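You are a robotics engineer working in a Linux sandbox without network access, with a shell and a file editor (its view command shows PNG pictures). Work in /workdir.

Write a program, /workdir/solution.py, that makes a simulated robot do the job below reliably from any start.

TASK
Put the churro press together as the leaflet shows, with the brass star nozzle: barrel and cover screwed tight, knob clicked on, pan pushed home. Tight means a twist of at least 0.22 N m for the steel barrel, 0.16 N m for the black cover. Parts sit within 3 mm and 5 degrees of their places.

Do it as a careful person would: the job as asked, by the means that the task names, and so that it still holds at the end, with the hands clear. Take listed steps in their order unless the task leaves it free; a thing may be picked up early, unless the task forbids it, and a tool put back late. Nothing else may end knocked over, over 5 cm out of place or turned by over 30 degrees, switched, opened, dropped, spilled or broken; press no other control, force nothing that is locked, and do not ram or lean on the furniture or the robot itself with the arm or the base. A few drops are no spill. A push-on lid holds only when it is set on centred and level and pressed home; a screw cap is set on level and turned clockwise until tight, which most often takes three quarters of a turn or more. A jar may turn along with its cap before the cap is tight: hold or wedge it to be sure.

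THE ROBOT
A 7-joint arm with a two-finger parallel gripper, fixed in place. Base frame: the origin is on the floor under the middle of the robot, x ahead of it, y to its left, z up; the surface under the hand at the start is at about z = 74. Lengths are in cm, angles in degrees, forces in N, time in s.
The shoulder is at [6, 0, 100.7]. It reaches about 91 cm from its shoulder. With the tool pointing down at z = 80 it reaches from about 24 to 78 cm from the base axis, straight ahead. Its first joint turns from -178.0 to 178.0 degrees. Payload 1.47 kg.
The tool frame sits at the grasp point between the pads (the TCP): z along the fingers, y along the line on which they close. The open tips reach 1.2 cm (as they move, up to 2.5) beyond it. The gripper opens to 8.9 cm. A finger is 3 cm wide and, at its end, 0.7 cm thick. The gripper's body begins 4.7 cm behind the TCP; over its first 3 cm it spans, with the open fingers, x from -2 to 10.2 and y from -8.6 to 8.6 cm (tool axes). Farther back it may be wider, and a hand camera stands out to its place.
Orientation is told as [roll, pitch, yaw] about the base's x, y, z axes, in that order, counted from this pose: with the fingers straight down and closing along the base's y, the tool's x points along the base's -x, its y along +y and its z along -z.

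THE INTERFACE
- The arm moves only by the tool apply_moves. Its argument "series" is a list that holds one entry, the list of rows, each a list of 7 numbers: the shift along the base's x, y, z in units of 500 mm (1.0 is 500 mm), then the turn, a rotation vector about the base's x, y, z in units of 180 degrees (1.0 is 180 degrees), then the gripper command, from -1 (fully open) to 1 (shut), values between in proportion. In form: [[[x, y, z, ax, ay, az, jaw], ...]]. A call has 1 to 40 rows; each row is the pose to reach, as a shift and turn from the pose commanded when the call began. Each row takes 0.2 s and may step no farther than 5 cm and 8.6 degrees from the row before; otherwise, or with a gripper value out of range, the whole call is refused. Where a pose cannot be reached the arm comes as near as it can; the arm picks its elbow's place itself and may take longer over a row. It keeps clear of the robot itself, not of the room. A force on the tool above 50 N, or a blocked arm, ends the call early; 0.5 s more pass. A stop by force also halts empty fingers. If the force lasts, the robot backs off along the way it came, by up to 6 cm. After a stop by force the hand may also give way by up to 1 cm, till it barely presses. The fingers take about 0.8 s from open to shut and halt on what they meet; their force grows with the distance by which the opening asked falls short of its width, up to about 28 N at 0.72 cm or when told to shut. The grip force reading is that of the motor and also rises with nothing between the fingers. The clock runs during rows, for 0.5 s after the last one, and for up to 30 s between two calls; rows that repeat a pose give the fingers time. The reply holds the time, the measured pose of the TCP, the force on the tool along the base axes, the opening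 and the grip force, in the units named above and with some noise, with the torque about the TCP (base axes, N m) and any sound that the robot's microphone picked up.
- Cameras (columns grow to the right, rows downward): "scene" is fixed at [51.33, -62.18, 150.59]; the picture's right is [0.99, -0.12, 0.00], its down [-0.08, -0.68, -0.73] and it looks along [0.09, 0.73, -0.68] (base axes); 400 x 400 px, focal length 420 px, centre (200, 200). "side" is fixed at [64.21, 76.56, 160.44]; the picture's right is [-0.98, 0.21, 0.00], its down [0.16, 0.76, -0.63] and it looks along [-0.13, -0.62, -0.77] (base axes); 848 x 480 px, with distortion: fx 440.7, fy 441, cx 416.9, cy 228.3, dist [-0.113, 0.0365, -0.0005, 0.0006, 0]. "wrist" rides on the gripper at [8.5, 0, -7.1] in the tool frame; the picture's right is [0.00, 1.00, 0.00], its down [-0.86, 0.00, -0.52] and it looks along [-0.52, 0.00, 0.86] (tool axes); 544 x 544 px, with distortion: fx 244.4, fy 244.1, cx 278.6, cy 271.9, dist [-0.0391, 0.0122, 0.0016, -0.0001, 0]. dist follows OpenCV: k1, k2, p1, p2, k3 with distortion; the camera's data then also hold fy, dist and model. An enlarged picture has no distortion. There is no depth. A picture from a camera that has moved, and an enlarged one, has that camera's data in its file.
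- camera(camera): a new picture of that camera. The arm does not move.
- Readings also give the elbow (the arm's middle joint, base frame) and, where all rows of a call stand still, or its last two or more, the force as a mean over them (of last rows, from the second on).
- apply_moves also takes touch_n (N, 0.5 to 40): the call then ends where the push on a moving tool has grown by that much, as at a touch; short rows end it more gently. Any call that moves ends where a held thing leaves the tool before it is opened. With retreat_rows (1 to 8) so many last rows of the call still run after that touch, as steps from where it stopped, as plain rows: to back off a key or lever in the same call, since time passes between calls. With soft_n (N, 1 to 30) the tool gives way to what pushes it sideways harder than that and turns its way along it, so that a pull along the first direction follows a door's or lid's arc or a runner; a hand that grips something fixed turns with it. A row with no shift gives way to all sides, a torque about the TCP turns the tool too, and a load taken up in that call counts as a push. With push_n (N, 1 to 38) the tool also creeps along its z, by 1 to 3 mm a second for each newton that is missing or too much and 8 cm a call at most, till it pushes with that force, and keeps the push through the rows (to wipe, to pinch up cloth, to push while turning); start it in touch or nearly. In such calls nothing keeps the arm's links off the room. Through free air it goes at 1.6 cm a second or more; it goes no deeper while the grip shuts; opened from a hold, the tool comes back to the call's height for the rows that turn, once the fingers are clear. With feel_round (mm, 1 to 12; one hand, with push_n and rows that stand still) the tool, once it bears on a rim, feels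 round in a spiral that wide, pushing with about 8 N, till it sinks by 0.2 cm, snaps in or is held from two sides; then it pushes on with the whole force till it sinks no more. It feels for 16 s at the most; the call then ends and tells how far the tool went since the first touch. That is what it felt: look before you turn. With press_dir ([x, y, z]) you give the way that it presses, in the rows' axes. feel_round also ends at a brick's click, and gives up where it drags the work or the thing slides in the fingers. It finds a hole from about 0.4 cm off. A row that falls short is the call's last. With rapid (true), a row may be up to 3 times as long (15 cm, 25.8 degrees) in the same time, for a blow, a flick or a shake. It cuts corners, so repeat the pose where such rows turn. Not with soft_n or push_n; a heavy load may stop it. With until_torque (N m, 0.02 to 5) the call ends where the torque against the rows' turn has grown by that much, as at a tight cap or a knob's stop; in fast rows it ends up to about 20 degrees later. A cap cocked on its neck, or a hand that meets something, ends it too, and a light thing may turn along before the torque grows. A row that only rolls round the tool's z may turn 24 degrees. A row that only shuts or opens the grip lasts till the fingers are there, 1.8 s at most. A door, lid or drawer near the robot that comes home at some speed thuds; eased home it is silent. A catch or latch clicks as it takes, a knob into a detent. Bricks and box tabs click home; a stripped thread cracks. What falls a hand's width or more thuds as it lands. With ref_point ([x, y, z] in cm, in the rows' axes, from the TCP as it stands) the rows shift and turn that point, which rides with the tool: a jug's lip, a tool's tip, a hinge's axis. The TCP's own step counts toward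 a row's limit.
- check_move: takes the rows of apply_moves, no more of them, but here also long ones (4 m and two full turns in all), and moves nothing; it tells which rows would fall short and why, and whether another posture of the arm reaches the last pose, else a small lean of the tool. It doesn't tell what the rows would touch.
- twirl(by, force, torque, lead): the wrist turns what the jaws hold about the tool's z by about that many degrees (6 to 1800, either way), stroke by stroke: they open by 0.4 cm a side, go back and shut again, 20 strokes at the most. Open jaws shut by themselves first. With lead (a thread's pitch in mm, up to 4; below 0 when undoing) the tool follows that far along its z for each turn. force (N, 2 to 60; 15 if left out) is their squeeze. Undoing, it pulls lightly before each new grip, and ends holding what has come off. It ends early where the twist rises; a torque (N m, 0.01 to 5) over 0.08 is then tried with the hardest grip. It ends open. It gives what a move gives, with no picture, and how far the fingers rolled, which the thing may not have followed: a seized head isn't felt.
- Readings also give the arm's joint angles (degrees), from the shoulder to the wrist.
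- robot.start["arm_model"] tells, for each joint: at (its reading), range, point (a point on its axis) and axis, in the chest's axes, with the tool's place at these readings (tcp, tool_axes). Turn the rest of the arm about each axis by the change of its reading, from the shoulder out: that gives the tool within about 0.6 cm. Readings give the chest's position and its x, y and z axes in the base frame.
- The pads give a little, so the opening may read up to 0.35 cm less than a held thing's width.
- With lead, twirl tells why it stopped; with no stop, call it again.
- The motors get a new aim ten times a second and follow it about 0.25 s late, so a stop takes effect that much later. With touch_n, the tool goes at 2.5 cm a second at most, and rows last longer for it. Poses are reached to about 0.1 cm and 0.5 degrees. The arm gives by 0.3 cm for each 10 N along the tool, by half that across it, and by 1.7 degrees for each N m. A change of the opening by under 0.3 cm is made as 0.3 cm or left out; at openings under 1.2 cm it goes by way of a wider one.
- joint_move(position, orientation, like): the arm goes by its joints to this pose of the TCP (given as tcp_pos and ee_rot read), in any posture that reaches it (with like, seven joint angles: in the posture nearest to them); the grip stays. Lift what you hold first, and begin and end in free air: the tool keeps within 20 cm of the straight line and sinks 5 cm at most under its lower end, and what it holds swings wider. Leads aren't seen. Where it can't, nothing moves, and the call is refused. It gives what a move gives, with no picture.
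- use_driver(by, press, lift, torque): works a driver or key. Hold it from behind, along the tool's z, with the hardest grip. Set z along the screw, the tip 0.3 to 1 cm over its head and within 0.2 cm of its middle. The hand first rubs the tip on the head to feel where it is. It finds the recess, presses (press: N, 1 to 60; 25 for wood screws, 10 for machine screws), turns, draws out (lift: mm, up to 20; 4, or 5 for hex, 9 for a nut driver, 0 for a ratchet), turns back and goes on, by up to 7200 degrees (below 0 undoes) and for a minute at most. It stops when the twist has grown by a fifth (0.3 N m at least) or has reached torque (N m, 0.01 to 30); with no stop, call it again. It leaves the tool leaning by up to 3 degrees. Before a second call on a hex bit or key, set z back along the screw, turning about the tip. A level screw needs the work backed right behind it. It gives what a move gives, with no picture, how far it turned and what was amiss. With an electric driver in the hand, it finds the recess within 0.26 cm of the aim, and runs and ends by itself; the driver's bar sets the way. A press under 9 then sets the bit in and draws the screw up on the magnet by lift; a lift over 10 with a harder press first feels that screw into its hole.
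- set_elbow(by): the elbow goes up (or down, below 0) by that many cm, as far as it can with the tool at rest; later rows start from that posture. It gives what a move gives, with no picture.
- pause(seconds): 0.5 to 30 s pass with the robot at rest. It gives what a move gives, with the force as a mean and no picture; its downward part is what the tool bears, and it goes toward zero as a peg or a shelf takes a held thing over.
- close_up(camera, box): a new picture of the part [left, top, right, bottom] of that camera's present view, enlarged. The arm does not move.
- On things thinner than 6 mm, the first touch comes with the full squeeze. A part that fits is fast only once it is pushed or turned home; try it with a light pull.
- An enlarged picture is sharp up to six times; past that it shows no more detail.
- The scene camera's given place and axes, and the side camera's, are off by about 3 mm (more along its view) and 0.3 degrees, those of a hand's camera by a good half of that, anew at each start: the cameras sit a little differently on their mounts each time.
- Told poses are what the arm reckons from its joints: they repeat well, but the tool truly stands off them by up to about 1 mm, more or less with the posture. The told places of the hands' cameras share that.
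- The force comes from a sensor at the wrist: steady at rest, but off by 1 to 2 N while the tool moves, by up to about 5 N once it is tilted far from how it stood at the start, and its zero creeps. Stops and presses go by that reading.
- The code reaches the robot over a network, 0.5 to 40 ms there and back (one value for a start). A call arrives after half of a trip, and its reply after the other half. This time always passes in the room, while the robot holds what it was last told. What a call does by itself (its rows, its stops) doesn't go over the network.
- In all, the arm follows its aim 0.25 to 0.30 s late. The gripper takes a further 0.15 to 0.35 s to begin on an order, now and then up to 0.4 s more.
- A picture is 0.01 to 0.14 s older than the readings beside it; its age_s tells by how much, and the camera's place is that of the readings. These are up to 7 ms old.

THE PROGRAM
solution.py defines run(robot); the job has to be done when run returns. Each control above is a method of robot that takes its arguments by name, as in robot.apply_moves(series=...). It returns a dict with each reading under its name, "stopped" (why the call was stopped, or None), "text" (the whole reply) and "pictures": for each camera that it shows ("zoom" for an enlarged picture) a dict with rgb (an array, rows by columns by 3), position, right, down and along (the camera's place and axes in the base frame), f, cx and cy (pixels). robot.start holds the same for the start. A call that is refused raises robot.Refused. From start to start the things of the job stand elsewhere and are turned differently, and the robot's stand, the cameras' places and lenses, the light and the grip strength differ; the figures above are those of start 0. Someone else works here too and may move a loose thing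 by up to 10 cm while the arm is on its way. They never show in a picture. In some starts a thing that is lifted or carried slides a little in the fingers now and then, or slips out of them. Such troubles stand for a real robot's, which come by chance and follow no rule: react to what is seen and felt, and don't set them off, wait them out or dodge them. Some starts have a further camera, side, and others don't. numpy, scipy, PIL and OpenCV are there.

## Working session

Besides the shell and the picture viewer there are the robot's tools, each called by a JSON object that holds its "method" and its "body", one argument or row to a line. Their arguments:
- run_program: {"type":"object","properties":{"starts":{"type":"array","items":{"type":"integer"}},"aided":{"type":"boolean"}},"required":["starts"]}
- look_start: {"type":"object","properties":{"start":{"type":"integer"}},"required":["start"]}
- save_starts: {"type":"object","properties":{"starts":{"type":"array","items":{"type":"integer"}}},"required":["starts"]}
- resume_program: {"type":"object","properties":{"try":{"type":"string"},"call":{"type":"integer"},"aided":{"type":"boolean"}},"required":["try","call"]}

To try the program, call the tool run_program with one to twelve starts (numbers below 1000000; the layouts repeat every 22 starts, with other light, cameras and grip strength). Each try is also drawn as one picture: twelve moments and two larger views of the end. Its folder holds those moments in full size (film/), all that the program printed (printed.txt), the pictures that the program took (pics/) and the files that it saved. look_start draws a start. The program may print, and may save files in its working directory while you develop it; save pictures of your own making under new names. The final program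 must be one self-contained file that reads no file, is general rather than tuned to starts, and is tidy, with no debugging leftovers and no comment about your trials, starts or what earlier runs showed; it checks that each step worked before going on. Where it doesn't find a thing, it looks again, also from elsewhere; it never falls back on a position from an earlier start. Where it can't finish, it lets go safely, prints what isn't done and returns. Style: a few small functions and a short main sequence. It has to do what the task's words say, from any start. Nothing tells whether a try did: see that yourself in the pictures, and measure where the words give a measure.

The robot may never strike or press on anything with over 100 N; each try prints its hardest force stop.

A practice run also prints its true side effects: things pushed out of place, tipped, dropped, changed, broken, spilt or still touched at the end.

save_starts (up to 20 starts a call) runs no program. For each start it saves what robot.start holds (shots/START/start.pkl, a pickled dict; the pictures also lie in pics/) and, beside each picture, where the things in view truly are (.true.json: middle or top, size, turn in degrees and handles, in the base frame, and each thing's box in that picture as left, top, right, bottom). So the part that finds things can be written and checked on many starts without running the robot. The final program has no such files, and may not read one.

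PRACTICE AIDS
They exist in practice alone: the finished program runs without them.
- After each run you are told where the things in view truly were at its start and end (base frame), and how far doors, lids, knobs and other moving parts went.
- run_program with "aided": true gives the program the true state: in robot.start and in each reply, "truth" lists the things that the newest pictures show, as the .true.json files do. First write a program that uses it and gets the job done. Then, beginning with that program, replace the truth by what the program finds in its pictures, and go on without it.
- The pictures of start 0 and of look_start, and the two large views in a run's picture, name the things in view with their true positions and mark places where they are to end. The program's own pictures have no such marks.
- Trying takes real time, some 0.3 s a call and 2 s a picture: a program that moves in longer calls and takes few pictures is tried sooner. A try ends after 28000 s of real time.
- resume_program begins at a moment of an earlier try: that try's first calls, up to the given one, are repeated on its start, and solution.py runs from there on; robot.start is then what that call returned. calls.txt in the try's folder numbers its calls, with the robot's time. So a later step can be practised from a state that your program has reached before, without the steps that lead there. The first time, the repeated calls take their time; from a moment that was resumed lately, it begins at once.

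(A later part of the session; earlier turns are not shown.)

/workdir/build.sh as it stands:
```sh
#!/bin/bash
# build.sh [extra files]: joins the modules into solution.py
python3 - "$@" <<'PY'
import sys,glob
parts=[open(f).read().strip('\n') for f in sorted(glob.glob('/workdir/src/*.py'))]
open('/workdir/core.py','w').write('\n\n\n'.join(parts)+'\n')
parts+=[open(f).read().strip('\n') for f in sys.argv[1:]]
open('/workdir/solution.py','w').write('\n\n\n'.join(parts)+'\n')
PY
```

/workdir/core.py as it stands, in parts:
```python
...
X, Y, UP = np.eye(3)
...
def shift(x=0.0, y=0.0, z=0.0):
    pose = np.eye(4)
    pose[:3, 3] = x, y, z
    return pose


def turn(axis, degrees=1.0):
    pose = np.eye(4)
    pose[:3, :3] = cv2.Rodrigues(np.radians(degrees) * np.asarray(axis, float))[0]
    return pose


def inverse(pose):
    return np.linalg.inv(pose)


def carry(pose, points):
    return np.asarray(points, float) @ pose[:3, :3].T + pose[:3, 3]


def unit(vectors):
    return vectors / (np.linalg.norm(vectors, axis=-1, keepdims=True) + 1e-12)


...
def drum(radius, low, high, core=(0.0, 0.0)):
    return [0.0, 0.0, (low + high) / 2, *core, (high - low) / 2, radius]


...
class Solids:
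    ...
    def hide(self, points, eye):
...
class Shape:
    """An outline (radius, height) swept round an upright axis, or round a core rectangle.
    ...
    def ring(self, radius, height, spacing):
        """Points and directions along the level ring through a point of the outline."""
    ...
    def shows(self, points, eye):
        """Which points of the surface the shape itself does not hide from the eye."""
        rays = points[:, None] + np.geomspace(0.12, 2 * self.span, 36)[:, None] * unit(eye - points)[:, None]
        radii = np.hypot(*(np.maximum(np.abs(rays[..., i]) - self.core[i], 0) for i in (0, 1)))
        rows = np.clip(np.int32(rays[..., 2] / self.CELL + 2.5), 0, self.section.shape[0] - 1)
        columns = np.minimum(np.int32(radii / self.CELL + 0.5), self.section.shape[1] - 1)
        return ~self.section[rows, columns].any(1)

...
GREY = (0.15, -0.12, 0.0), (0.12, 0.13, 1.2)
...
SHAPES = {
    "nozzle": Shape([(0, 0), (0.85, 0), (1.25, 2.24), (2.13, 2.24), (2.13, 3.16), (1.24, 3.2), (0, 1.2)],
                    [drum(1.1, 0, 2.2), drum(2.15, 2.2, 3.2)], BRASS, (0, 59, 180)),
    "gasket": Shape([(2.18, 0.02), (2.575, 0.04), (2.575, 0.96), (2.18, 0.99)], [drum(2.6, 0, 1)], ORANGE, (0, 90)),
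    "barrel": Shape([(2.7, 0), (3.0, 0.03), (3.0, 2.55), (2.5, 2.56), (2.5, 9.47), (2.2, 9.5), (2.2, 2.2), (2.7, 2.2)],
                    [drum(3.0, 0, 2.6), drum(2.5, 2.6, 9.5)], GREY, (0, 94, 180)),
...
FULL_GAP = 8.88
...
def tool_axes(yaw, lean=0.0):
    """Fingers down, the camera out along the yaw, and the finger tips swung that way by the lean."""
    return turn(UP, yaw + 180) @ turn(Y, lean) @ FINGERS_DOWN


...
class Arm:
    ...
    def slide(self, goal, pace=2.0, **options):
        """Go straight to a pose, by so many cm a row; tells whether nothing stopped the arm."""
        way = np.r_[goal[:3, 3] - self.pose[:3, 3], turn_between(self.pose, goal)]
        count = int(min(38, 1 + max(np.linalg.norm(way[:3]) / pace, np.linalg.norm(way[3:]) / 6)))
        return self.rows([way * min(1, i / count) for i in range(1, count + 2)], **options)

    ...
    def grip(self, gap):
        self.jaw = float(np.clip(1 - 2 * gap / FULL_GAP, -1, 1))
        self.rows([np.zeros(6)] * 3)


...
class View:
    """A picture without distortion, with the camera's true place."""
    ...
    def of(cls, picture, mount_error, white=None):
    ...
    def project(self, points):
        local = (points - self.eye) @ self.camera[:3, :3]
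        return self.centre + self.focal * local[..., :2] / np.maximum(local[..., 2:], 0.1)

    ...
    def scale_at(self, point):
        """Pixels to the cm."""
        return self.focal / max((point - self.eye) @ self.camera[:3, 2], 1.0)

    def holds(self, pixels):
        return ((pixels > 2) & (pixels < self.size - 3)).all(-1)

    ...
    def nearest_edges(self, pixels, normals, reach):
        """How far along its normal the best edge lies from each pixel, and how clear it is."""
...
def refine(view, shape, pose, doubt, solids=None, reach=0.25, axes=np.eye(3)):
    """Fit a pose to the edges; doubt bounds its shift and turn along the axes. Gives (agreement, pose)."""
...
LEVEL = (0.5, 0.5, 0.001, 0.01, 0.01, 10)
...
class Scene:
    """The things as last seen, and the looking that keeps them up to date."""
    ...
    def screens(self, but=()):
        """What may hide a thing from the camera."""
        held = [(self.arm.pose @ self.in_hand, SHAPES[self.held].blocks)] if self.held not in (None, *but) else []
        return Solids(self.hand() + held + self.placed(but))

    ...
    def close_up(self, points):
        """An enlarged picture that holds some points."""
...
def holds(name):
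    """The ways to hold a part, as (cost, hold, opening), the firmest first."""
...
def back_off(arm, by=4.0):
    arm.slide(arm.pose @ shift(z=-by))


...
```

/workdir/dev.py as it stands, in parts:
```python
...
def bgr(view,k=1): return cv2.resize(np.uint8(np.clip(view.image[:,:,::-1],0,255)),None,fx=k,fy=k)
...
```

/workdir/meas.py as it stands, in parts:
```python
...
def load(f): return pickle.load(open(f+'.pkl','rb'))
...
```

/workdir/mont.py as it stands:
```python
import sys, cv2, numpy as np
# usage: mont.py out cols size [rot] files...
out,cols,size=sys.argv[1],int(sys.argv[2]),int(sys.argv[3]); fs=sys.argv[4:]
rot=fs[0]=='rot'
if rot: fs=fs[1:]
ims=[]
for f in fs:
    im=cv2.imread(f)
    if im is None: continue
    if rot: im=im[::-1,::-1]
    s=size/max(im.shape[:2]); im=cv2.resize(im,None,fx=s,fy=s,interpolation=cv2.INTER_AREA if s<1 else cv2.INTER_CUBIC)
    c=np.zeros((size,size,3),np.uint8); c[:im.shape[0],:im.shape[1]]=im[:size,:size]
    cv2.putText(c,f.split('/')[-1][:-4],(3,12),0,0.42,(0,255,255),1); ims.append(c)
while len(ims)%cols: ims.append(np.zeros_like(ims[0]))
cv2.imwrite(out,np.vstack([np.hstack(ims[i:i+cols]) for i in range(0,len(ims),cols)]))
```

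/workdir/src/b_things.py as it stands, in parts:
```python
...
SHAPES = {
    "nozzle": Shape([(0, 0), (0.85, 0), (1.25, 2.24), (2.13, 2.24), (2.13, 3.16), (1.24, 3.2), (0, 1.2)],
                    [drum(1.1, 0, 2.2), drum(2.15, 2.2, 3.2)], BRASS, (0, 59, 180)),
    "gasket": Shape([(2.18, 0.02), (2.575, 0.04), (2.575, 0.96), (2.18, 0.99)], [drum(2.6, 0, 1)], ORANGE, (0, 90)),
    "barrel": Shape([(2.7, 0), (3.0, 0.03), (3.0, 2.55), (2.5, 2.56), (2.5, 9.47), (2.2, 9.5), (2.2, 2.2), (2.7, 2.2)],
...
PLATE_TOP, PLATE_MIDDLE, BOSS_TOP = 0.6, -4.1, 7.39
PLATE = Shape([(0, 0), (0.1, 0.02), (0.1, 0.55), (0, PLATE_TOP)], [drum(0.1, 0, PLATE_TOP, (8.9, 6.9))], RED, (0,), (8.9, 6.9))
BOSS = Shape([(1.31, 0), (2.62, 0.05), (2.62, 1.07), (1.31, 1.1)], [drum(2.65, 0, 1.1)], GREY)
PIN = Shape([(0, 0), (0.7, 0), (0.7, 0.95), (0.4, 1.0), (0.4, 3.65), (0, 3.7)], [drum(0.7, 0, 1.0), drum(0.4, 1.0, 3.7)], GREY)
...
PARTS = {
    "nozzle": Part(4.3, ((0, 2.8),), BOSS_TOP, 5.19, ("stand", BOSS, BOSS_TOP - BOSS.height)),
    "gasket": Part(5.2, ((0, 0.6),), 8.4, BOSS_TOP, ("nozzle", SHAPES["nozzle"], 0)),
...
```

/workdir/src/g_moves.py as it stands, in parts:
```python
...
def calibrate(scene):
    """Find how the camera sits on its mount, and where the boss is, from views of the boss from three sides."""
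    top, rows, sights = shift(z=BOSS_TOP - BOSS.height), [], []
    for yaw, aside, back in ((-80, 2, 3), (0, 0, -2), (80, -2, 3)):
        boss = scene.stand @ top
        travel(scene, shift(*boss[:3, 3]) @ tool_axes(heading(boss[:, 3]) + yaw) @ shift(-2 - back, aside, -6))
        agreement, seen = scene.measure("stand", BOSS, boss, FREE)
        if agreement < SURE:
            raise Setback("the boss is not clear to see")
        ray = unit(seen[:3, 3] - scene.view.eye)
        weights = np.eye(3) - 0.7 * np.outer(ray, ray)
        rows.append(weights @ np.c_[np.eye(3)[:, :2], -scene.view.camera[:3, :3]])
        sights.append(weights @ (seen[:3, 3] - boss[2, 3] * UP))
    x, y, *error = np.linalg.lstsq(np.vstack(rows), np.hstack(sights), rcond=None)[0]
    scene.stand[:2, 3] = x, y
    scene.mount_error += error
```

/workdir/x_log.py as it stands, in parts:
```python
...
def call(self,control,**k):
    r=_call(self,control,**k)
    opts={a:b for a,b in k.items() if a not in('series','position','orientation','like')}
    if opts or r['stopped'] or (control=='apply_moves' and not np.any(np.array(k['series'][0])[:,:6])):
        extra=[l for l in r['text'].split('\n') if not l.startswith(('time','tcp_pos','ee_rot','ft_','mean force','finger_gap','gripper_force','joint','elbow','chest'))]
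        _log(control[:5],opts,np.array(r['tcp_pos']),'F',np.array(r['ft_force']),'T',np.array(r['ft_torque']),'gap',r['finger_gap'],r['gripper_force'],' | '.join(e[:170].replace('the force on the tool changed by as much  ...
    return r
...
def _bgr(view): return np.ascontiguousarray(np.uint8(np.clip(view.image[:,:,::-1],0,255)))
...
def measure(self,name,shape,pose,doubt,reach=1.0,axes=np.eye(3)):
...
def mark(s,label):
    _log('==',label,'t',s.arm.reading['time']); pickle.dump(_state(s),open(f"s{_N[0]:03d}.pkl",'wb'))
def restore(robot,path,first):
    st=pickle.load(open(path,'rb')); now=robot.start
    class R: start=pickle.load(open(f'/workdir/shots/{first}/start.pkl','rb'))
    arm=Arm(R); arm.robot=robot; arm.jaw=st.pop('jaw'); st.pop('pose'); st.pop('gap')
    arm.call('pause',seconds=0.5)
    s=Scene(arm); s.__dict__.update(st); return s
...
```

```bash
cd /workdir; head -12 runs/009_start0/printed.txt; python3 mont.py v/a.png 3 500 runs/009_start0/m*.jpg
```

```text
[6] {'gasket': array([76.94, 12.21, 73.98]), 'pan': array([55.31, -7.53, 74.  ]), 'knob': array([48.09, 18.7 , 74.  ]), 'cover': array([68.07, -5.58, 74.  ]), 'plunger': array([ 59.12, -27.48,  74.  ]), 'disc': array([55.03, 19.5 , 74.  ]), 'nozzle': array([55.23, 49.92, 74.  ]), 'nozzle block': array([57.83, 31.71, 74.  ])} [66.09  9.77 74.  ]
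[8]   measure stand  0.92 at [65.98 10.02 80.35] d [-0.11  0.25  0.06] turn [-0.  0.  0.]
[10]   measure stand  0.83 at [65.85  9.86 80.2 ] d [-0.24  0.08 -0.09] turn [ 0. -0. -0.]
[12]   measure stand  0.84 at [66.14  9.75 80.12] d [ 0.05 -0.02 -0.17] turn [-0. -0.  0.]
[12] [-0.04 -0.12 -0.11] [66.06  9.93 74.  ] 0.16877865006972945
[12] == calibrated t 34.3
[12] PLAN nozzle cost 1.8 final True from [55.23 49.92 74.  ] tilt 0 pick[lean 0 cam 45] put[lean 0 cam 15] goal [66.06  9.93 79.19] tcp [ 0.   -0.    4.74] open 5.9
[13] apply {} [63.96  4.8  86.32] F [0.3 0.3 0.1] T [-0.05  0.05 -0.01] gap 5.89 0.0 
[16]   measure nozzle  0.78 at [55.33 50.21 74.  ] d [0.1  0.28 0.  ] turn [-0.    0.   -0.04]
[18] apply {'touch_n': 5} [55.34 50.21 79.3 ] F [0.3 0.4 0. ] T [-0.06  0.04  0.  ] gap 5.89 0.1 
[19] apply {'touch_n': 5} [55.3  50.16 78.66] F [0.1 0.3 0.2] T [-0.04  0.02  0.  ] gap 5.89 0.1 
[20] apply {} [55.32 50.21 78.7 ] F [-0.2  0.5  0. ] T [-0.08 -0.03 -0.01] gap 4.29 25.2 
```

View /workdir/v/a.png

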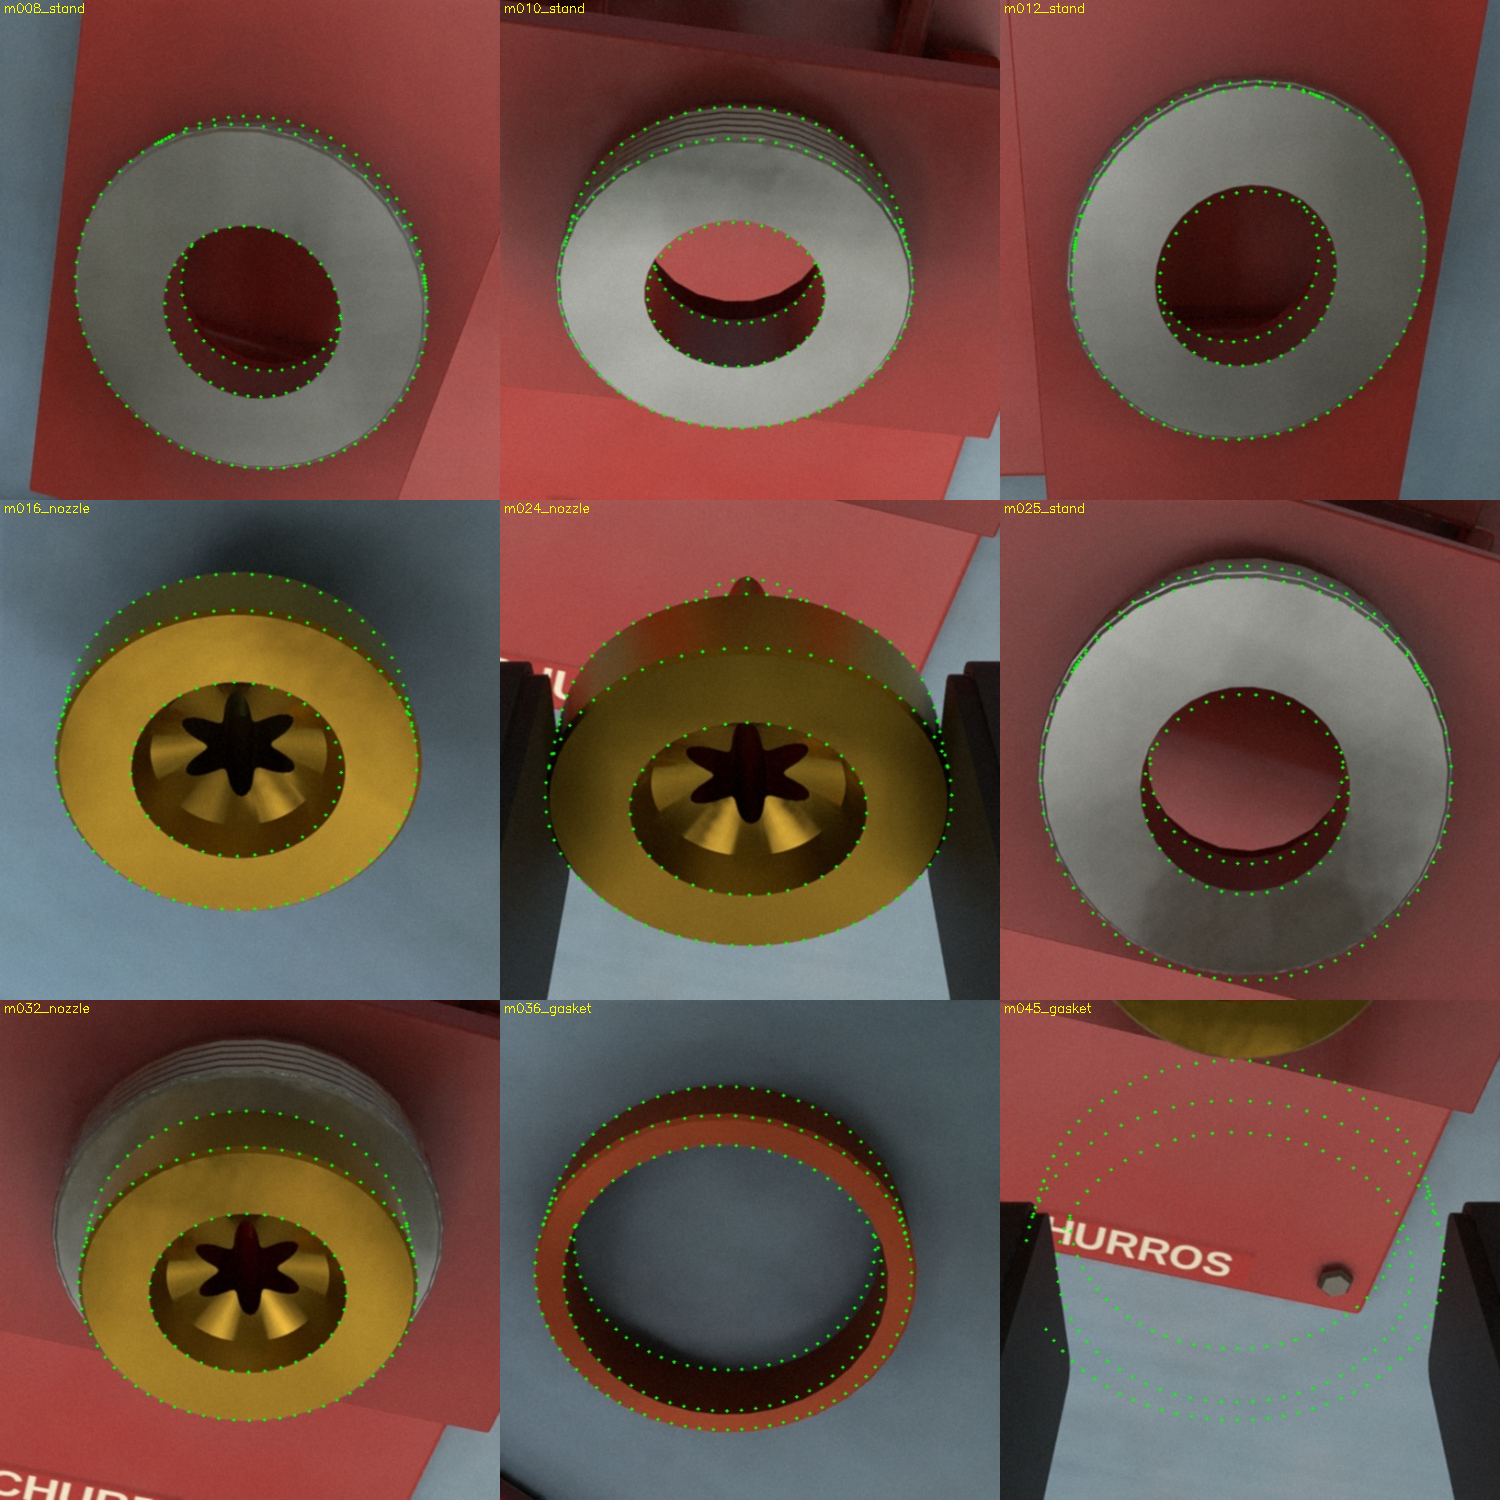

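```bash
cd /workdir && cat > ba.py <<'E'
from dev import *
from scipy.optimize import least_squares
print(np.load('cal0b.npy'))
def loadv(f):
    d=pickle.load(open(f,'rb'))
    if 'image' in d:
        v=View(np.float32(d['image']),d['camera']@shift(*-d['state']['mount_error']),d['focal'],d['centre'],None); return v
    return View.of(d,np.zeros(3))
def ringpts(c,r,z,n=90):
    a=np.linspace(0,2*np.pi,n,endpoint=False); o=np.c_[np.cos(a),np.sin(a),0*a]
    return np.array([c[0],c[1],z])+r*o,o
def unwrap(v,c,z,r0,r1,s=300):
    a=np.linspace(0,2*np.pi,900); r=np.arange(r0,r1,1/s)
    P=np.stack([c[0]+r[:,None]*np.cos(a),c[1]+r[:,None]*np.sin(a),z+0*r[:,None]*a],-1)
    return cv2.remap(bgr(v),np.float32(v.project(P)),None,cv2.INTER_LINEAR)
if __name__=='__main__':
    fs=[f'runs/005_start0/boss{i:02d}.pkl' for i in range(12)]+[f'runs/009_start0/m{i:03d}.pkl' for i in (8,10,12,25)]
    V=[loadv(f) for f in fs]
    def cam(v,p): return View(v.image,v.camera@shift(*p[:3])@turn(p[3:6]),v.focal,v.centre,None)
    p=np.r_[-0.04,-0.12,-0.11,0,0,0,66.05,9.95,81.39,1.3]
    for free_z in (0,1):
      for reach in (12,6,4):
        obs=[]
        for v in V:
            w=cam(v,p); P,o=ringpts(p[6:8],p[9],p[8]); u=w.project(P); n=unit(w.project(P+0.01*np.cross(UP,o))-u)[:,::-1]*[1,-1]
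            d,c=w.nearest_edges(u,n,reach); obs.append((o,n,(u*n).sum(1)+d,c))
        def res(q):
            out=[]
            for v,(o,n,t,c) in zip(V,obs):
                w=cam(v,q); P=np.r_[q[6:8],q[8]]+q[9]*o
                out.append(c*((w.project(P)*n).sum(1)-t)/w.scale_at(P[0]))
            return np.r_[np.hstack(out),q[3:6]*0.02,(q[8]-81.39)*(0.01 if free_z else 100)]
        r=least_squares(res,p,loss='soft_l1',f_scale=0.05); p=r.x
      print(p,np.sqrt(np.mean(r.fun**2)))
      for v,f in zip(V,fs):
        w=cam(v,p); sh=Shape([(p[9],0),(p[9]+.001,0),(p[9]+.001,.001),(p[9],.001)],[drum(1,0,1)],GREY); sh.creases=[sh.ring(p[9],0,.1)]
        a,q=refine(w,sh,shift(*p[6:9]),(.5,.5,.5,.01,.01,.01),None,0.1); d=q[:3,3]-p[6:9]; ray=unit(p[6:9]-w.eye); 
        if free_z: print(f[-10:],round(a,2),'range',np.linalg.norm(p[6:9]-w.eye).round(1),'along',(d@ray).round(3),'across',w.camera[:3,:3].T@(d-(d@ray)*ray),'ray',w.camera[:3,:3].T@ray)
    cv2.imwrite('v/a.png',np.vstack([unwrap(cam(V[i],p),p[6:8],p[8],2.4,2.8) for i in (0,3,12,13,14,15)]))
E
python3 ba.py
```

```text
[-0.021 -0.129  0.088 -0.026  0.167  0.109]
[ 0.008 -0.097 -0.043  0.063 -0.222  0.19  66.07   9.953 81.39   1.322] 0.016373434147316582
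[ 0.007  0.44  -0.934  0.059 -0.221  0.177 66.069  9.952 82.43   1.322] 0.016307462689218895
boss00.pkl 1.0 range 21.7 along -0.029 across [-0.007 -0.004  0.   ] ray [0.007 0.024 1.   ]
boss01.pkl 1.0 range 21.7 along -0.004 across [ 0.002 -0.015  0.   ] ray [0.008 0.022 1.   ]
boss02.pkl 1.0 range 21.6 along 0.058 across [-0.012  0.013 -0.   ] ray [0.01  0.019 1.   ]
boss03.pkl 1.0 range 21.6 along 0.087 across [-0.017 -0.029  0.001] ray [0.006 0.019 1.   ]
boss04.pkl 1.0 range 21.6 along 0.054 across [ 0.021  0.02  -0.   ] ray [0.002 0.015 1.   ]
boss05.pkl 1.0 range 21.6 along 0.028 across [ 0.026 -0.008  0.   ] ray [0.001 0.019 1.   ]
boss06.pkl 1.0 range 21.7 along 0.002 across [-0.003  0.002 -0.   ] ray [-0.003  0.023  1.   ]
boss07.pkl 1.0 range 21.7 along -0.03 across [ 0.01   0.002 -0.   ] ray [0.    0.022 1.   ]
boss08.pkl 1.0 range 29.7 along 0.04 across [-0.041  0.022 -0.   ] ray [0.    0.015 1.   ]
boss09.pkl 1.0 range 29.6 along 0.097 across [ 0.01 -0.03  0.  ] ray [0.002 0.013 1.   ]
boss10.pkl 1.0 range 29.6 along 0.103 across [ 0.015 -0.009  0.   ] ray [0.006 0.015 1.   ]
boss11.pkl 1.0 range 29.7 along 0.01 across [ 0.001  0.022 -0.   ] ray [0.007 0.018 1.   ]
0/m008.pkl 1.0 range 12.7 along -0.068 across [ 0.014 -0.007  0.001] ray [-0.169 -0.223  0.96 ]
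0/m010.pkl 1.0 range 14.7 along 0.001 across [-0.007  0.016 -0.001] ray [-0.017  0.08   0.997]
0/m012.pkl 1.0 range 12.6 along -0.058 across [-0.013 -0.     0.002] ray [ 0.159 -0.263  0.952]
0/m025.pkl 1.0 range 14.5 along -0.04 across [-0.004  0.004  0.001] ray [-0.002 -0.224  0.975]
```

View /workdir/v/a.png

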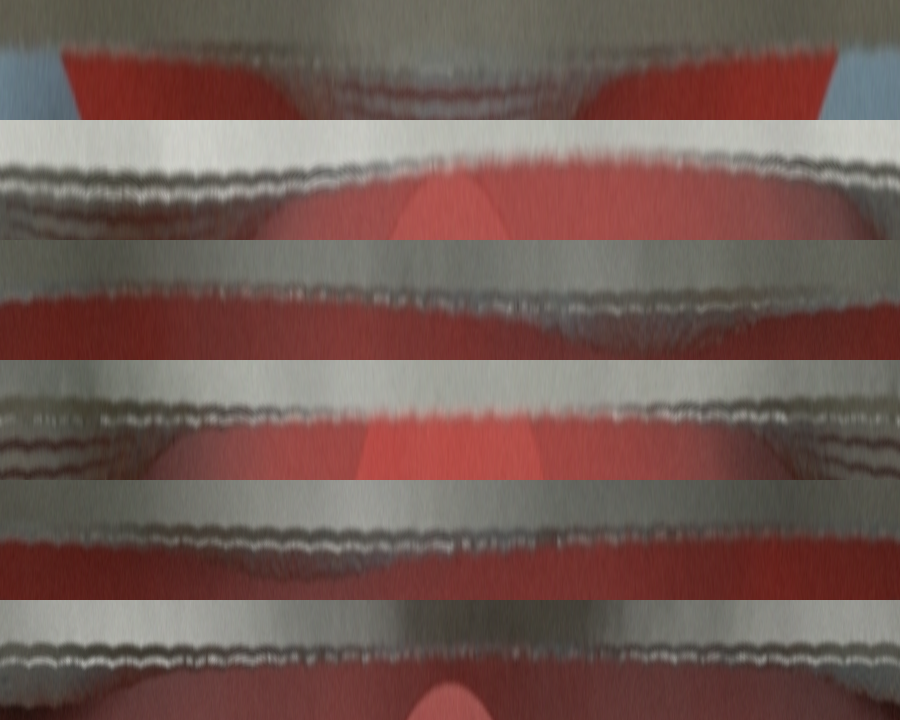

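```bash
cd /workdir && cat > tune.py <<'E'
from dev import *
from scipy.optimize import least_squares
def load(f,cal=None):
    d=pickle.load(open(f,'rb')); cam=d['camera']
    if cal is not None: cam=cam@shift(*-d['state']['mount_error'])@shift(*cal[:3])@turn(cal[3:6])
    d['view']=View(np.float32(d['image']),cam,d['focal'],d['centre'],d['white'])
    class A: pose=d['state']['pose']; gap=d['state']['gap']
    s=Scene(A); s.__dict__.update({k:v for k,v in d['state'].items() if k not in('pose','gap')}); d['scene']=s; d['screens']=s.screens((d['name'],))
    return d
def rings(d,shape,pose,rz,reach=6):
    """for each (r,z): fit radius and centre offset with z fixed"""
    v=d['view']; out=[]
    for r,z in rz:
        q=np.array([r,0,0.])
        for it in range(3):
            P,al=shape.ring(q[0],z,0.08); o=np.cross(al,UP); P0,_=shape.ring(r,z,0.08)
            P=P+[q[1],q[2],0]
            base=shape.ring(r,z,0.08)[0]
            a=np.linspace(0,2*np.pi,120,endpoint=False); o=np.c_[np.cos(a),np.sin(a),0*a]
            base=r*o+z*UP; ok=shape.shows(base,carry(inverse(pose),v.eye))&~d['screens'].hide(carry(pose,base),v.eye)
            f=lambda q:v.project(carry(pose,q[0]*o+[q[1],q[2],z]))
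            u=f(q); ok&=v.holds(u)
            if ok.sum()<10: break
            n=unit(f(q+[0,0,0])-v.project(carry(pose,q[0]*(o+0.01*np.cross(UP,o))+[q[1],q[2],z])))[:,::-1]*[1,-1]
            dd,c=v.nearest_edges(u,n,reach); t=(u*n).sum(1)+dd
            s=least_squares(lambda w:np.r_[(c*((f(w)*n).sum(1)-t))[ok],w[1:]*(1 if ok.mean()>.7 else 1000)],q,loss='cauchy',f_scale=1); q=s.x
        out.append(f"({r:.3f},{z:.2f})->r {q[0]:.3f} off {q[1]:+.3f},{q[2]:+.3f} vis {ok.mean():.1f} clear {c[ok].mean() if ok.any() else 0:.1f}")
    return out
CAL0=np.array([0.008,-0.097,-0.043,0.063,-0.222,0.19])
if __name__=='__main__':
    for f,z in (('016',74),('024',None),('032',79.19),('036',74)):
        d=load(f'runs/009_start0/m{f}.pkl',CAL0); sh=SHAPES[d['name']]; pose=d['guess'].copy()
        if z: pose=shift(*d['fit'][:2,3],z)
        pose=refine(d['view'],sh,pose,LEVEL,d['screens'],0.3)[1]
        print(f,d['name'],pose[:3,3],pose[:3,3]-d['guess'][:3,3])
        for l in rings(d,sh,pose,[c for c in sh.outline if c[0]>0]): print('    ',l)
E
python3 tune.py
```

```text
016 nozzle [55.333 50.207 74.   ] [0.104 0.284 0.   ]
     (0.850,0.00)->r 0.850 off +0.000,+0.000 vis 0.0 clear 0.0
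     (1.250,2.24)->r 1.250 off +0.000,+0.000 vis 0.0 clear 0.0
     (2.130,2.24)->r 2.133 off +0.015,-0.001 vis 0.5 clear 1.0
     (2.130,3.16)->r 2.144 off +0.016,-0.007 vis 1.0 clear 1.0
     (1.240,3.20)->r 1.251 off +0.002,-0.023 vis 1.0 clear 1.0
024 nozzle [62.2    8.829 83.43 ] [ 0.059 -0.005  0.   ]
     (0.850,0.00)->r 0.864 off -0.000,+0.000 vis 0.3 clear 0.7
     (1.250,2.24)->r 1.250 off +0.000,+0.000 vis 0.0 clear 0.0
     (2.130,2.24)->r 2.164 off -0.038,-0.001 vis 0.5 clear 1.0
     (2.130,3.16)->r 2.153 off -0.008,-0.002 vis 1.0 clear 1.0
     (1.240,3.20)->r 1.255 off -0.030,-0.002 vis 1.0 clear 1.0
032 nozzle [66.     9.934 79.19 ] [-0.12  -0.049 -0.141]
     (0.850,0.00)->r 0.850 off +0.000,+0.000 vis 0.0 clear 0.0
     (1.250,2.24)->r 1.250 off +0.000,+0.000 vis 0.0 clear 0.0
     (2.130,2.24)->r 2.134 off -0.000,-0.000 vis 0.5 clear 1.0
     (2.130,3.16)->r 2.147 off -0.004,-0.002 vis 1.0 clear 1.0
     (1.240,3.20)->r 1.251 off -0.024,-0.008 vis 1.0 clear 1.0
036 gasket [76.76 12.48 74.  ] [-0.182  0.27   0.02 ]
     (2.180,0.02)->r 2.211 off +0.029,-0.000 vis 0.6 clear 1.0
     (2.575,0.04)->r 2.598 off -0.000,-0.026 vis 0.4 clear 1.0
     (2.575,0.96)->r 2.594 off +0.013,-0.012 vis 1.0 clear 1.0
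     (2.180,0.99)->r 2.202 off -0.005,-0.027 vis 1.0 clear 1.0
```

```bash
cd /workdir && python3 - <<'E'
def sub(f,a,b):
    s=open(f).read(); assert s.count(a)==1,(f,a,s.count(a)); open(f,'w').write(s.replace(a,b))
sub('src/b_things.py','(2.13, 2.24), (2.13, 3.16), (1.24, 3.2), (0, 1.2)','(2.145, 2.22), (2.147, 3.18), (1.252, 3.2), (0, 1.2)')
sub('src/b_things.py','[(2.18, 0.02), (2.575, 0.04), (2.575, 0.96), (2.18, 0.99)]','[(2.205, 0.01), (2.597, 0.02), (2.595, 0.98), (2.202, 1.0)]')
sub('src/b_things.py','''BOSS = Shape([(1.31, 0), (2.62, 0.05), (2.62, 1.07), (1.31, 1.1)], [drum(2.65, 0, 1.1)], GREY)''','''BOSS = Shape([(1.32, 0), (2.6, 0.05), (2.58, 1.08), (1.32, 1.1)], [drum(2.65, 0, 1.1)], GREY)
BORE = Shape([(1.322, 0), (1.323, 0), (1.322, 0.001)], [drum(1.4, 0, 0.001)], GREY)''')
sub('src/b_things.py','''5.19, ("stand", BOSS, BOSS_TOP - BOSS.height))''','''5.19, ("stand", BORE, BOSS_TOP))''')
sub('src/g_moves.py','shift(z=BOSS_TOP - BOSS.height), [], []','shift(z=BOSS_TOP), [], []')
sub('src/g_moves.py','"stand", BOSS, boss','"stand", BORE, boss')
sub('src/g_moves.py','shift(-2 - back, aside, -6)','shift(-2 - back, aside, -5)')
E
cat > x2.py <<'E'
def snap(sc,label,half=4):
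    c=sc.arm.pose[:3,3]+1.5*sc.arm.pose[:3,2]
    v=sc.close_up(c+half*np.array([X,-X,Y,-Y])); cv2.imwrite(f'p{_N[0]:03d}_{label}.jpg',_bgr(v))
def run(robot):
    sc=restore(robot,'/workdir/runs/009_start0/s032.pkl',0); arm=sc.arm
    arm.jaw=1-2*6.8/FULL_GAP
    g=shift(76.76,12.48,74)
    arm.slide(g@shift(z=2.4)@tool_axes(45))
    arm.slide(g@shift(z=2.4)@tool_axes(45))
    for gap in (5.0,4.7,4.4,4.0,3.0,0):
        arm.grip(gap); snap(sc,f'g{gap}')
        arm.slide(shift(z=2)@arm.pose,pace=1); snap(sc,f'up{gap}')
        arm.slide(g@shift(z=2.4)@tool_axes(45),pace=1,touch_n=4)
    arm.grip(6.8); snap(sc,'end')
E
./build.sh x_log.py x2.py; sed -n 30,42p runs/009_start0/calls.txt | cut -c1-150
```

```text
30 59.4 s apply_moves
31 60.6 s apply_moves
32 60.7 s close_up
33 62.7 s apply_moves
34 64.5 s joint_move
35 66.2 s joint_move
36 66.2 s close_up
37 68.1 s apply_moves
38 69.4 s apply_moves
39 70.4 s apply_moves
40 72.2 s apply_moves
41 73.8 s apply_moves
42 74.9 s joint_move
```

{"method": "resume_program", "body": {
  "try": "runs/009_start0",
  "call": 38
}}

```text
start 0: the program ran to its end; ended at 103 s after 35 calls; force stops 0; side effects: none; picture: runs/010_start0/film.png
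truly, at the start (base frame, cm): brass star nozzle middle [55.3, 50.2, 75.6], turned 137.0 degrees; orange gasket middle [76.7, 12.5, 74.5], turned 154.0 degrees; white plunger middle [59.1, -27.2, 80.5], turned -50.0 degrees; wooden palm disc middle [55.0, 19.8, 74.7], turned 4.0 degrees; steel drip pan middle [55.4, -7.2, 74.9], turned -111.0 degrees; steel barrel middle [70.1, 24.2, 76.8], turned -139.0 degrees; black cover middle [68.2, -5.4, 74.8], turned -55.0 degrees; red knob middle [48.1, 19.0, 75.1], turned -101.0 degrees; plain steel nozzle middle [58.0, 28.2, 76.0], turned -90.0 degrees; nozzle block middle [58.0, 32.0, 75.3], turned -90.0 degrees
truly, at the end (base frame, cm): brass star nozzle middle [66.0, 10.0, 80.8], turned 108.0 degrees; orange gasket middle [75.0, 14.2, 74.5], turned 148.0 degrees; white plunger middle [59.1, -27.2, 80.5], turned -50.0 degrees; wooden palm disc middle [55.0, 19.8, 74.7], turned 4.0 degrees; steel drip pan middle [55.4, -7.2, 74.9], turned -111.0 degrees; steel barrel middle [70.1, 24.2, 76.8], turned -139.0 degrees; black cover middle [68.2, -5.4, 74.8], turned -55.0 degrees; red knob middle [48.1, 19.0, 75.1], turned -101.0 degrees; leaflet middle [94.1, 1.9, 87.3], turned -83.0 degrees; plain steel nozzle middle [58.0, 28.2, 76.0], turned -90.0 degrees; nozzle block middle [58.0, 32.0, 75.3], turned -90.0 degrees
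[1] pause {'seconds': 0.5} [76.38 12.07 76.89] F [-0.1  0.4 -0.1] T [-0.07 -0.01 -0.01] gap 6.8 0.0 
[4] apply {} [76.84 12.45 76.41] F [-0.2  0.3 -0.2] T [-0.06 -0.03  0.  ] gap 5.05 1.0 
[8] apply {'touch_n': 4} [76.76 12.55 76.36] F [ 0.2  0.3 -0.2] T [-0.05  0.04  0.  ] gap 5.0 0.2 
[9] apply {} [76.77 12.55 76.38] F [0.4 0.2 0.1] T [-0.02  0.03  0.  ] gap 4.67 1.0 
[13] apply {'touch_n': 4} [76.83 12.48 77.35] F [-0.8  0.   0.9] T [-0.01  0.    0.02] gap 4.59 0.2 stopped in row 3: TOUCH
[14] apply {} [76.84 12.49 77.4 ] F [ 0.  -0.1  0.7] T [ 0.01  0.01 -0.01] gap 4.29 0.1 
[18] apply {'touch_n': 4} [76.81 12.46 77.39] F [-0.9 -0.1  1.1] T [ 0.   -0.02 -0.01] gap 4.29 0.0 stopped in row 3: TOUCH
[19] apply {} [76.74 12.5  77.43] F [0.  0.2 0.5] T [ 0.01 -0.01  0.  ] gap 4.0 0.0 
[23] apply {'touch_n': 4} [76.78 12.46 77.44] F [-0.8  0.1  1.4] T [-0.05 -0.03 -0.01] gap 4.0 0.1 stopped in row 4: TOUCH
[24] apply {} [76.82 12.44 77.5 ] F [ 0.6 -1.   1.9] T [ 0.   -0.02 -0.01] gap 3.0 0.5 
[28] apply {'touch_n': 4} [76.75 12.48 77.52] F [-0.5  0.   1.1] T [-0.03 -0.01 -0.02] gap 3.0 0.7 stopped in row 4: TOUCH
[29] apply {} [76.76 12.45 77.54] F [-0.1  0.5  0.1] T [-0.08 -0.01  0.  ] gap 0.0 22.5 
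[33] apply {'touch_n': 4} [76.75 12.47 76.48] F [ 0.1 -0.1  0.9] T [0.   0.02 0.  ] gap 0.0 22.6 stopped in row 5: TOUCH
[34] apply {} [76.79 12.46 76.48] F [-0.1  0.1  0.2] T [-0.01 -0.01  0.  ] gap 6.8 0.2
```

```bash
cd /workdir && python3 mont.py v/a.png 5 300 runs/010_start0/p*.jpg
```

```text
(no output)
```

View /workdir/v/a.png

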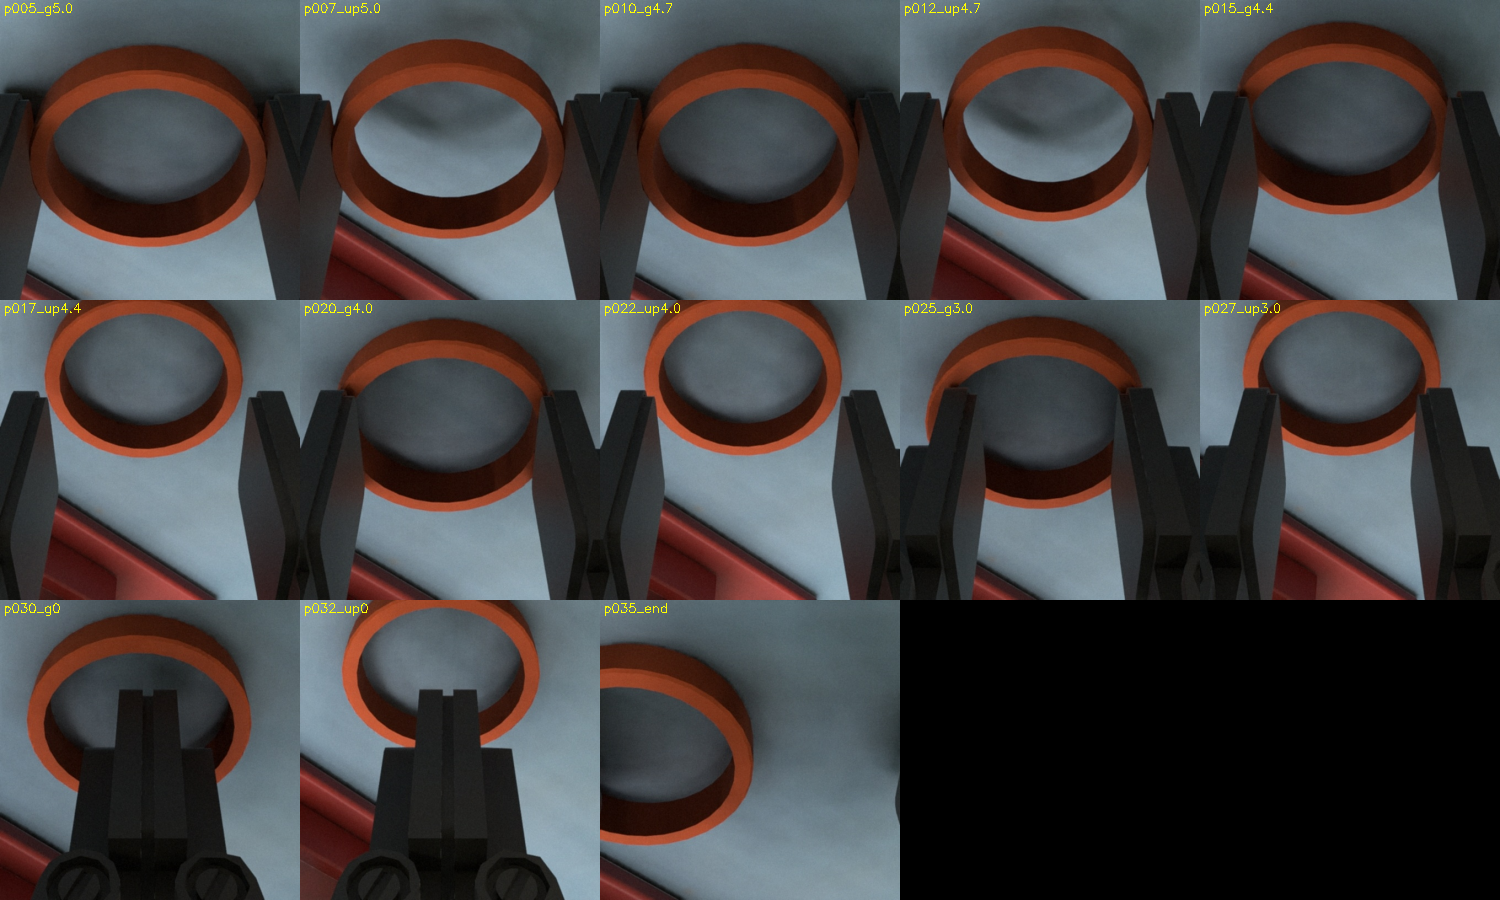

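```bash
cd /workdir && cat > x2.py <<'E'
def snap(sc,label,half=4,c=None):
    if c is None: c=sc.arm.pose[:3,3]+1.5*sc.arm.pose[:3,2]
    v=sc.close_up(c+half*np.array([X,-X,Y,-Y])); cv2.imwrite(f'p{_N[0]:03d}_{label}.jpg',_bgr(v))
def run(robot):
    sc=restore(robot,'/workdir/runs/009_start0/s032.pkl',0); arm=sc.arm; sc.mount_error=np.array([0.01,-0.1,-0.04])
    arm.jaw=1-2*6.8/FULL_GAP
    g=shift(76.76,12.48,74)
    for gap in (4.2,3.2):
        arm.slide(g@shift(z=2.5)@tool_axes(45))
        arm.grip(gap); snap(sc,f'g{gap}')
        arm.slide(shift(z=1.5)@arm.pose,pace=1); snap(sc,f'up{gap}')
        arm.call('pause',seconds=8); snap(sc,f'up{gap}')
        arm.slide(g@shift(z=2.5)@tool_axes(45),pace=1,touch_n=4)
        arm.grip(6.8); back_off(arm)
        g=sc.measure('gasket',SHAPES['gasket'],g,LEVEL)[1]
    arm.grip(2.4)
    T=g@shift(z=2.53+0.5)@tool_axes(45)@shift(y=2.1)
    arm.slide(shift(z=2)@T); arm.slide(T,touch_n=4); snap(sc,'wall',5,g[:3,3])
    arm.grip(0); snap(sc,'wall',5,g[:3,3])
    arm.slide(shift(z=2)@T); snap(sc,'wallup',5,g[:3,3]+2*UP)
    arm.call('pause',seconds=8); snap(sc,'wallup',5,g[:3,3]+2*UP)
    sc.held='gasket'; sc.in_hand=inverse(T)@g; sc.loose.pop('gasket')
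    sc.measure('gasket',SHAPES['gasket'],arm.pose@sc.in_hand,(.3,.3,.3,4,4,4),0.5,arm.pose[:3,:3])
    mark(sc,'wall')
E
./build.sh x_log.py x2.py
```

```text
(no output)
```

{"method": "resume_program", "body": {
  "try": "runs/009_start0",
  "call": 38
}}

```text
start 0: the program ran to its end; ended at 120 s after 34 calls; force stops 0; side effects: none; picture: runs/011_start0/film.png
truly, at the start (base frame, cm): brass star nozzle middle [55.3, 50.2, 75.6], turned 137.0 degrees; orange gasket middle [76.7, 12.5, 74.5], turned 154.0 degrees; white plunger middle [59.1, -27.2, 80.5], turned -50.0 degrees; wooden palm disc middle [55.0, 19.8, 74.7], turned 4.0 degrees; steel drip pan middle [55.4, -7.2, 74.9], turned -111.0 degrees; steel barrel middle [70.1, 24.2, 76.8], turned -139.0 degrees; black cover middle [68.2, -5.4, 74.8], turned -55.0 degrees; red knob middle [48.1, 19.0, 75.1], turned -101.0 degrees; plain steel nozzle middle [58.0, 28.2, 76.0], turned -90.0 degrees; nozzle block middle [58.0, 32.0, 75.3], turned -90.0 degrees
truly, at the end (base frame, cm): brass star nozzle middle [66.0, 10.0, 80.8], turned 108.0 degrees; orange gasket middle [76.8, 12.4, 74.5], turned 150.0 degrees; white plunger middle [59.1, -27.2, 80.5], turned -50.0 degrees; wooden palm disc middle [55.0, 19.8, 74.7], turned 4.0 degrees; steel drip pan middle [55.4, -7.2, 74.9], turned -111.0 degrees; steel barrel middle [70.1, 24.2, 76.8], turned -139.0 degrees; black cover middle [68.2, -5.4, 74.8], turned -55.0 degrees; red knob middle [48.1, 19.0, 75.1], turned -101.0 degrees; leaflet middle [94.1, 1.9, 87.3], turned -83.0 degrees; plain steel nozzle middle [58.0, 28.2, 76.0], turned -90.0 degrees; nozzle block middle [58.0, 32.0, 75.3], turned -90.0 degrees
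[1] pause {'seconds': 0.5} [76.38 12.07 76.89] F [-0.1  0.4 -0.1] T [-0.07 -0.01 -0.01] gap 6.8 0.0 
[3] apply {} [76.83 12.45 76.51] F [0.2 0.2 0.2] T [-0.03  0.01  0.  ] gap 4.24 1.0 
[7] pause {'seconds': 8} [76.76 12.46 77.97] F [-0.2  0.3 -0.1] T [-0.04 -0.02 -0.01] gap 4.21 0.2 
[9] apply {'touch_n': 4} [76.84 12.45 77.41] F [-1.   0.3  1. ] T [-0.07 -0.04  0.  ] gap 4.21 0.1 stopped in row 3: TOUCH
[10] apply {} [76.84 12.46 77.41] F [-0.4  0.4 -0.2] T [-0.06 -0.06  0.  ] gap 6.8 0.1 
[12]   measure gasket  0.99 at [76.83 12.38 74.  ] d [ 0.07 -0.1  -0.  ] turn [ 0.   -0.    0.11]
[14] apply {} [76.86 12.41 76.5 ] F [0.2 0.4 1.1] T [-0.07  0.01  0.01] gap 3.27 1.6 
[18] pause {'seconds': 8} [76.83 12.42 78.  ] F [-0.2  0.2  0. ] T [-0.03 -0.02  0.  ] gap 3.21 0.0 
[20] apply {'touch_n': 4} [76.79 12.37 77.51] F [0.3 0.1 0.2] T [-0.02  0.04  0.  ] gap 3.21 0.0 stopped in row 2: TOUCH
[21] apply {} [76.81 12.36 77.52] F [ 0.   0.1 -0.2] T [-0.01  0.   -0.01] gap 6.8 0.1 
[23]   measure gasket  0.95 at [76.91 12.26 74.  ] d [ 0.08 -0.12 -0.  ] turn [ 0.   -0.    0.16]
[24] apply {} [76.81 12.4  81.51] F [ 0.1  0.1 -0.1] T [-0.02  0.01 -0.01] gap 2.43 0.0 
[26] apply {'touch_n': 4} [77.6  11.28 79.29] F [-0.1  0.5  0.2] T [-0.07  0.    0.  ] gap 2.43 0.0 out of reach, approached as far as the arm can: row 1 (row 1: the arm is stretched; short by 0.8 cm and 0.0 degrees)
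[28] apply {} [77.61 11.29 79.3 ] F [0.1 0.6 0.5] T [-0.09  0.02  0.  ] gap 0.0 20.4 
[32] pause {'seconds': 8} [77.61 11.29 79.3 ] F [-0.1  0.3  0.2] T [-0.05 -0.01  0.  ] gap 0.0 20.8 
[34]   measure gasket held 0.43 at [75.82 12.67 76.25] d [-0.3  -0.16  0.01] turn [-1.25 -0.23 -0.01]
[34] == wall t 120.2
```

```bash
cd /workdir && python3 mont.py v/a.png 5 300 runs/011_start0/p*.jpg runs/011_start0/m*.jpg
```

```text
(no output)
```

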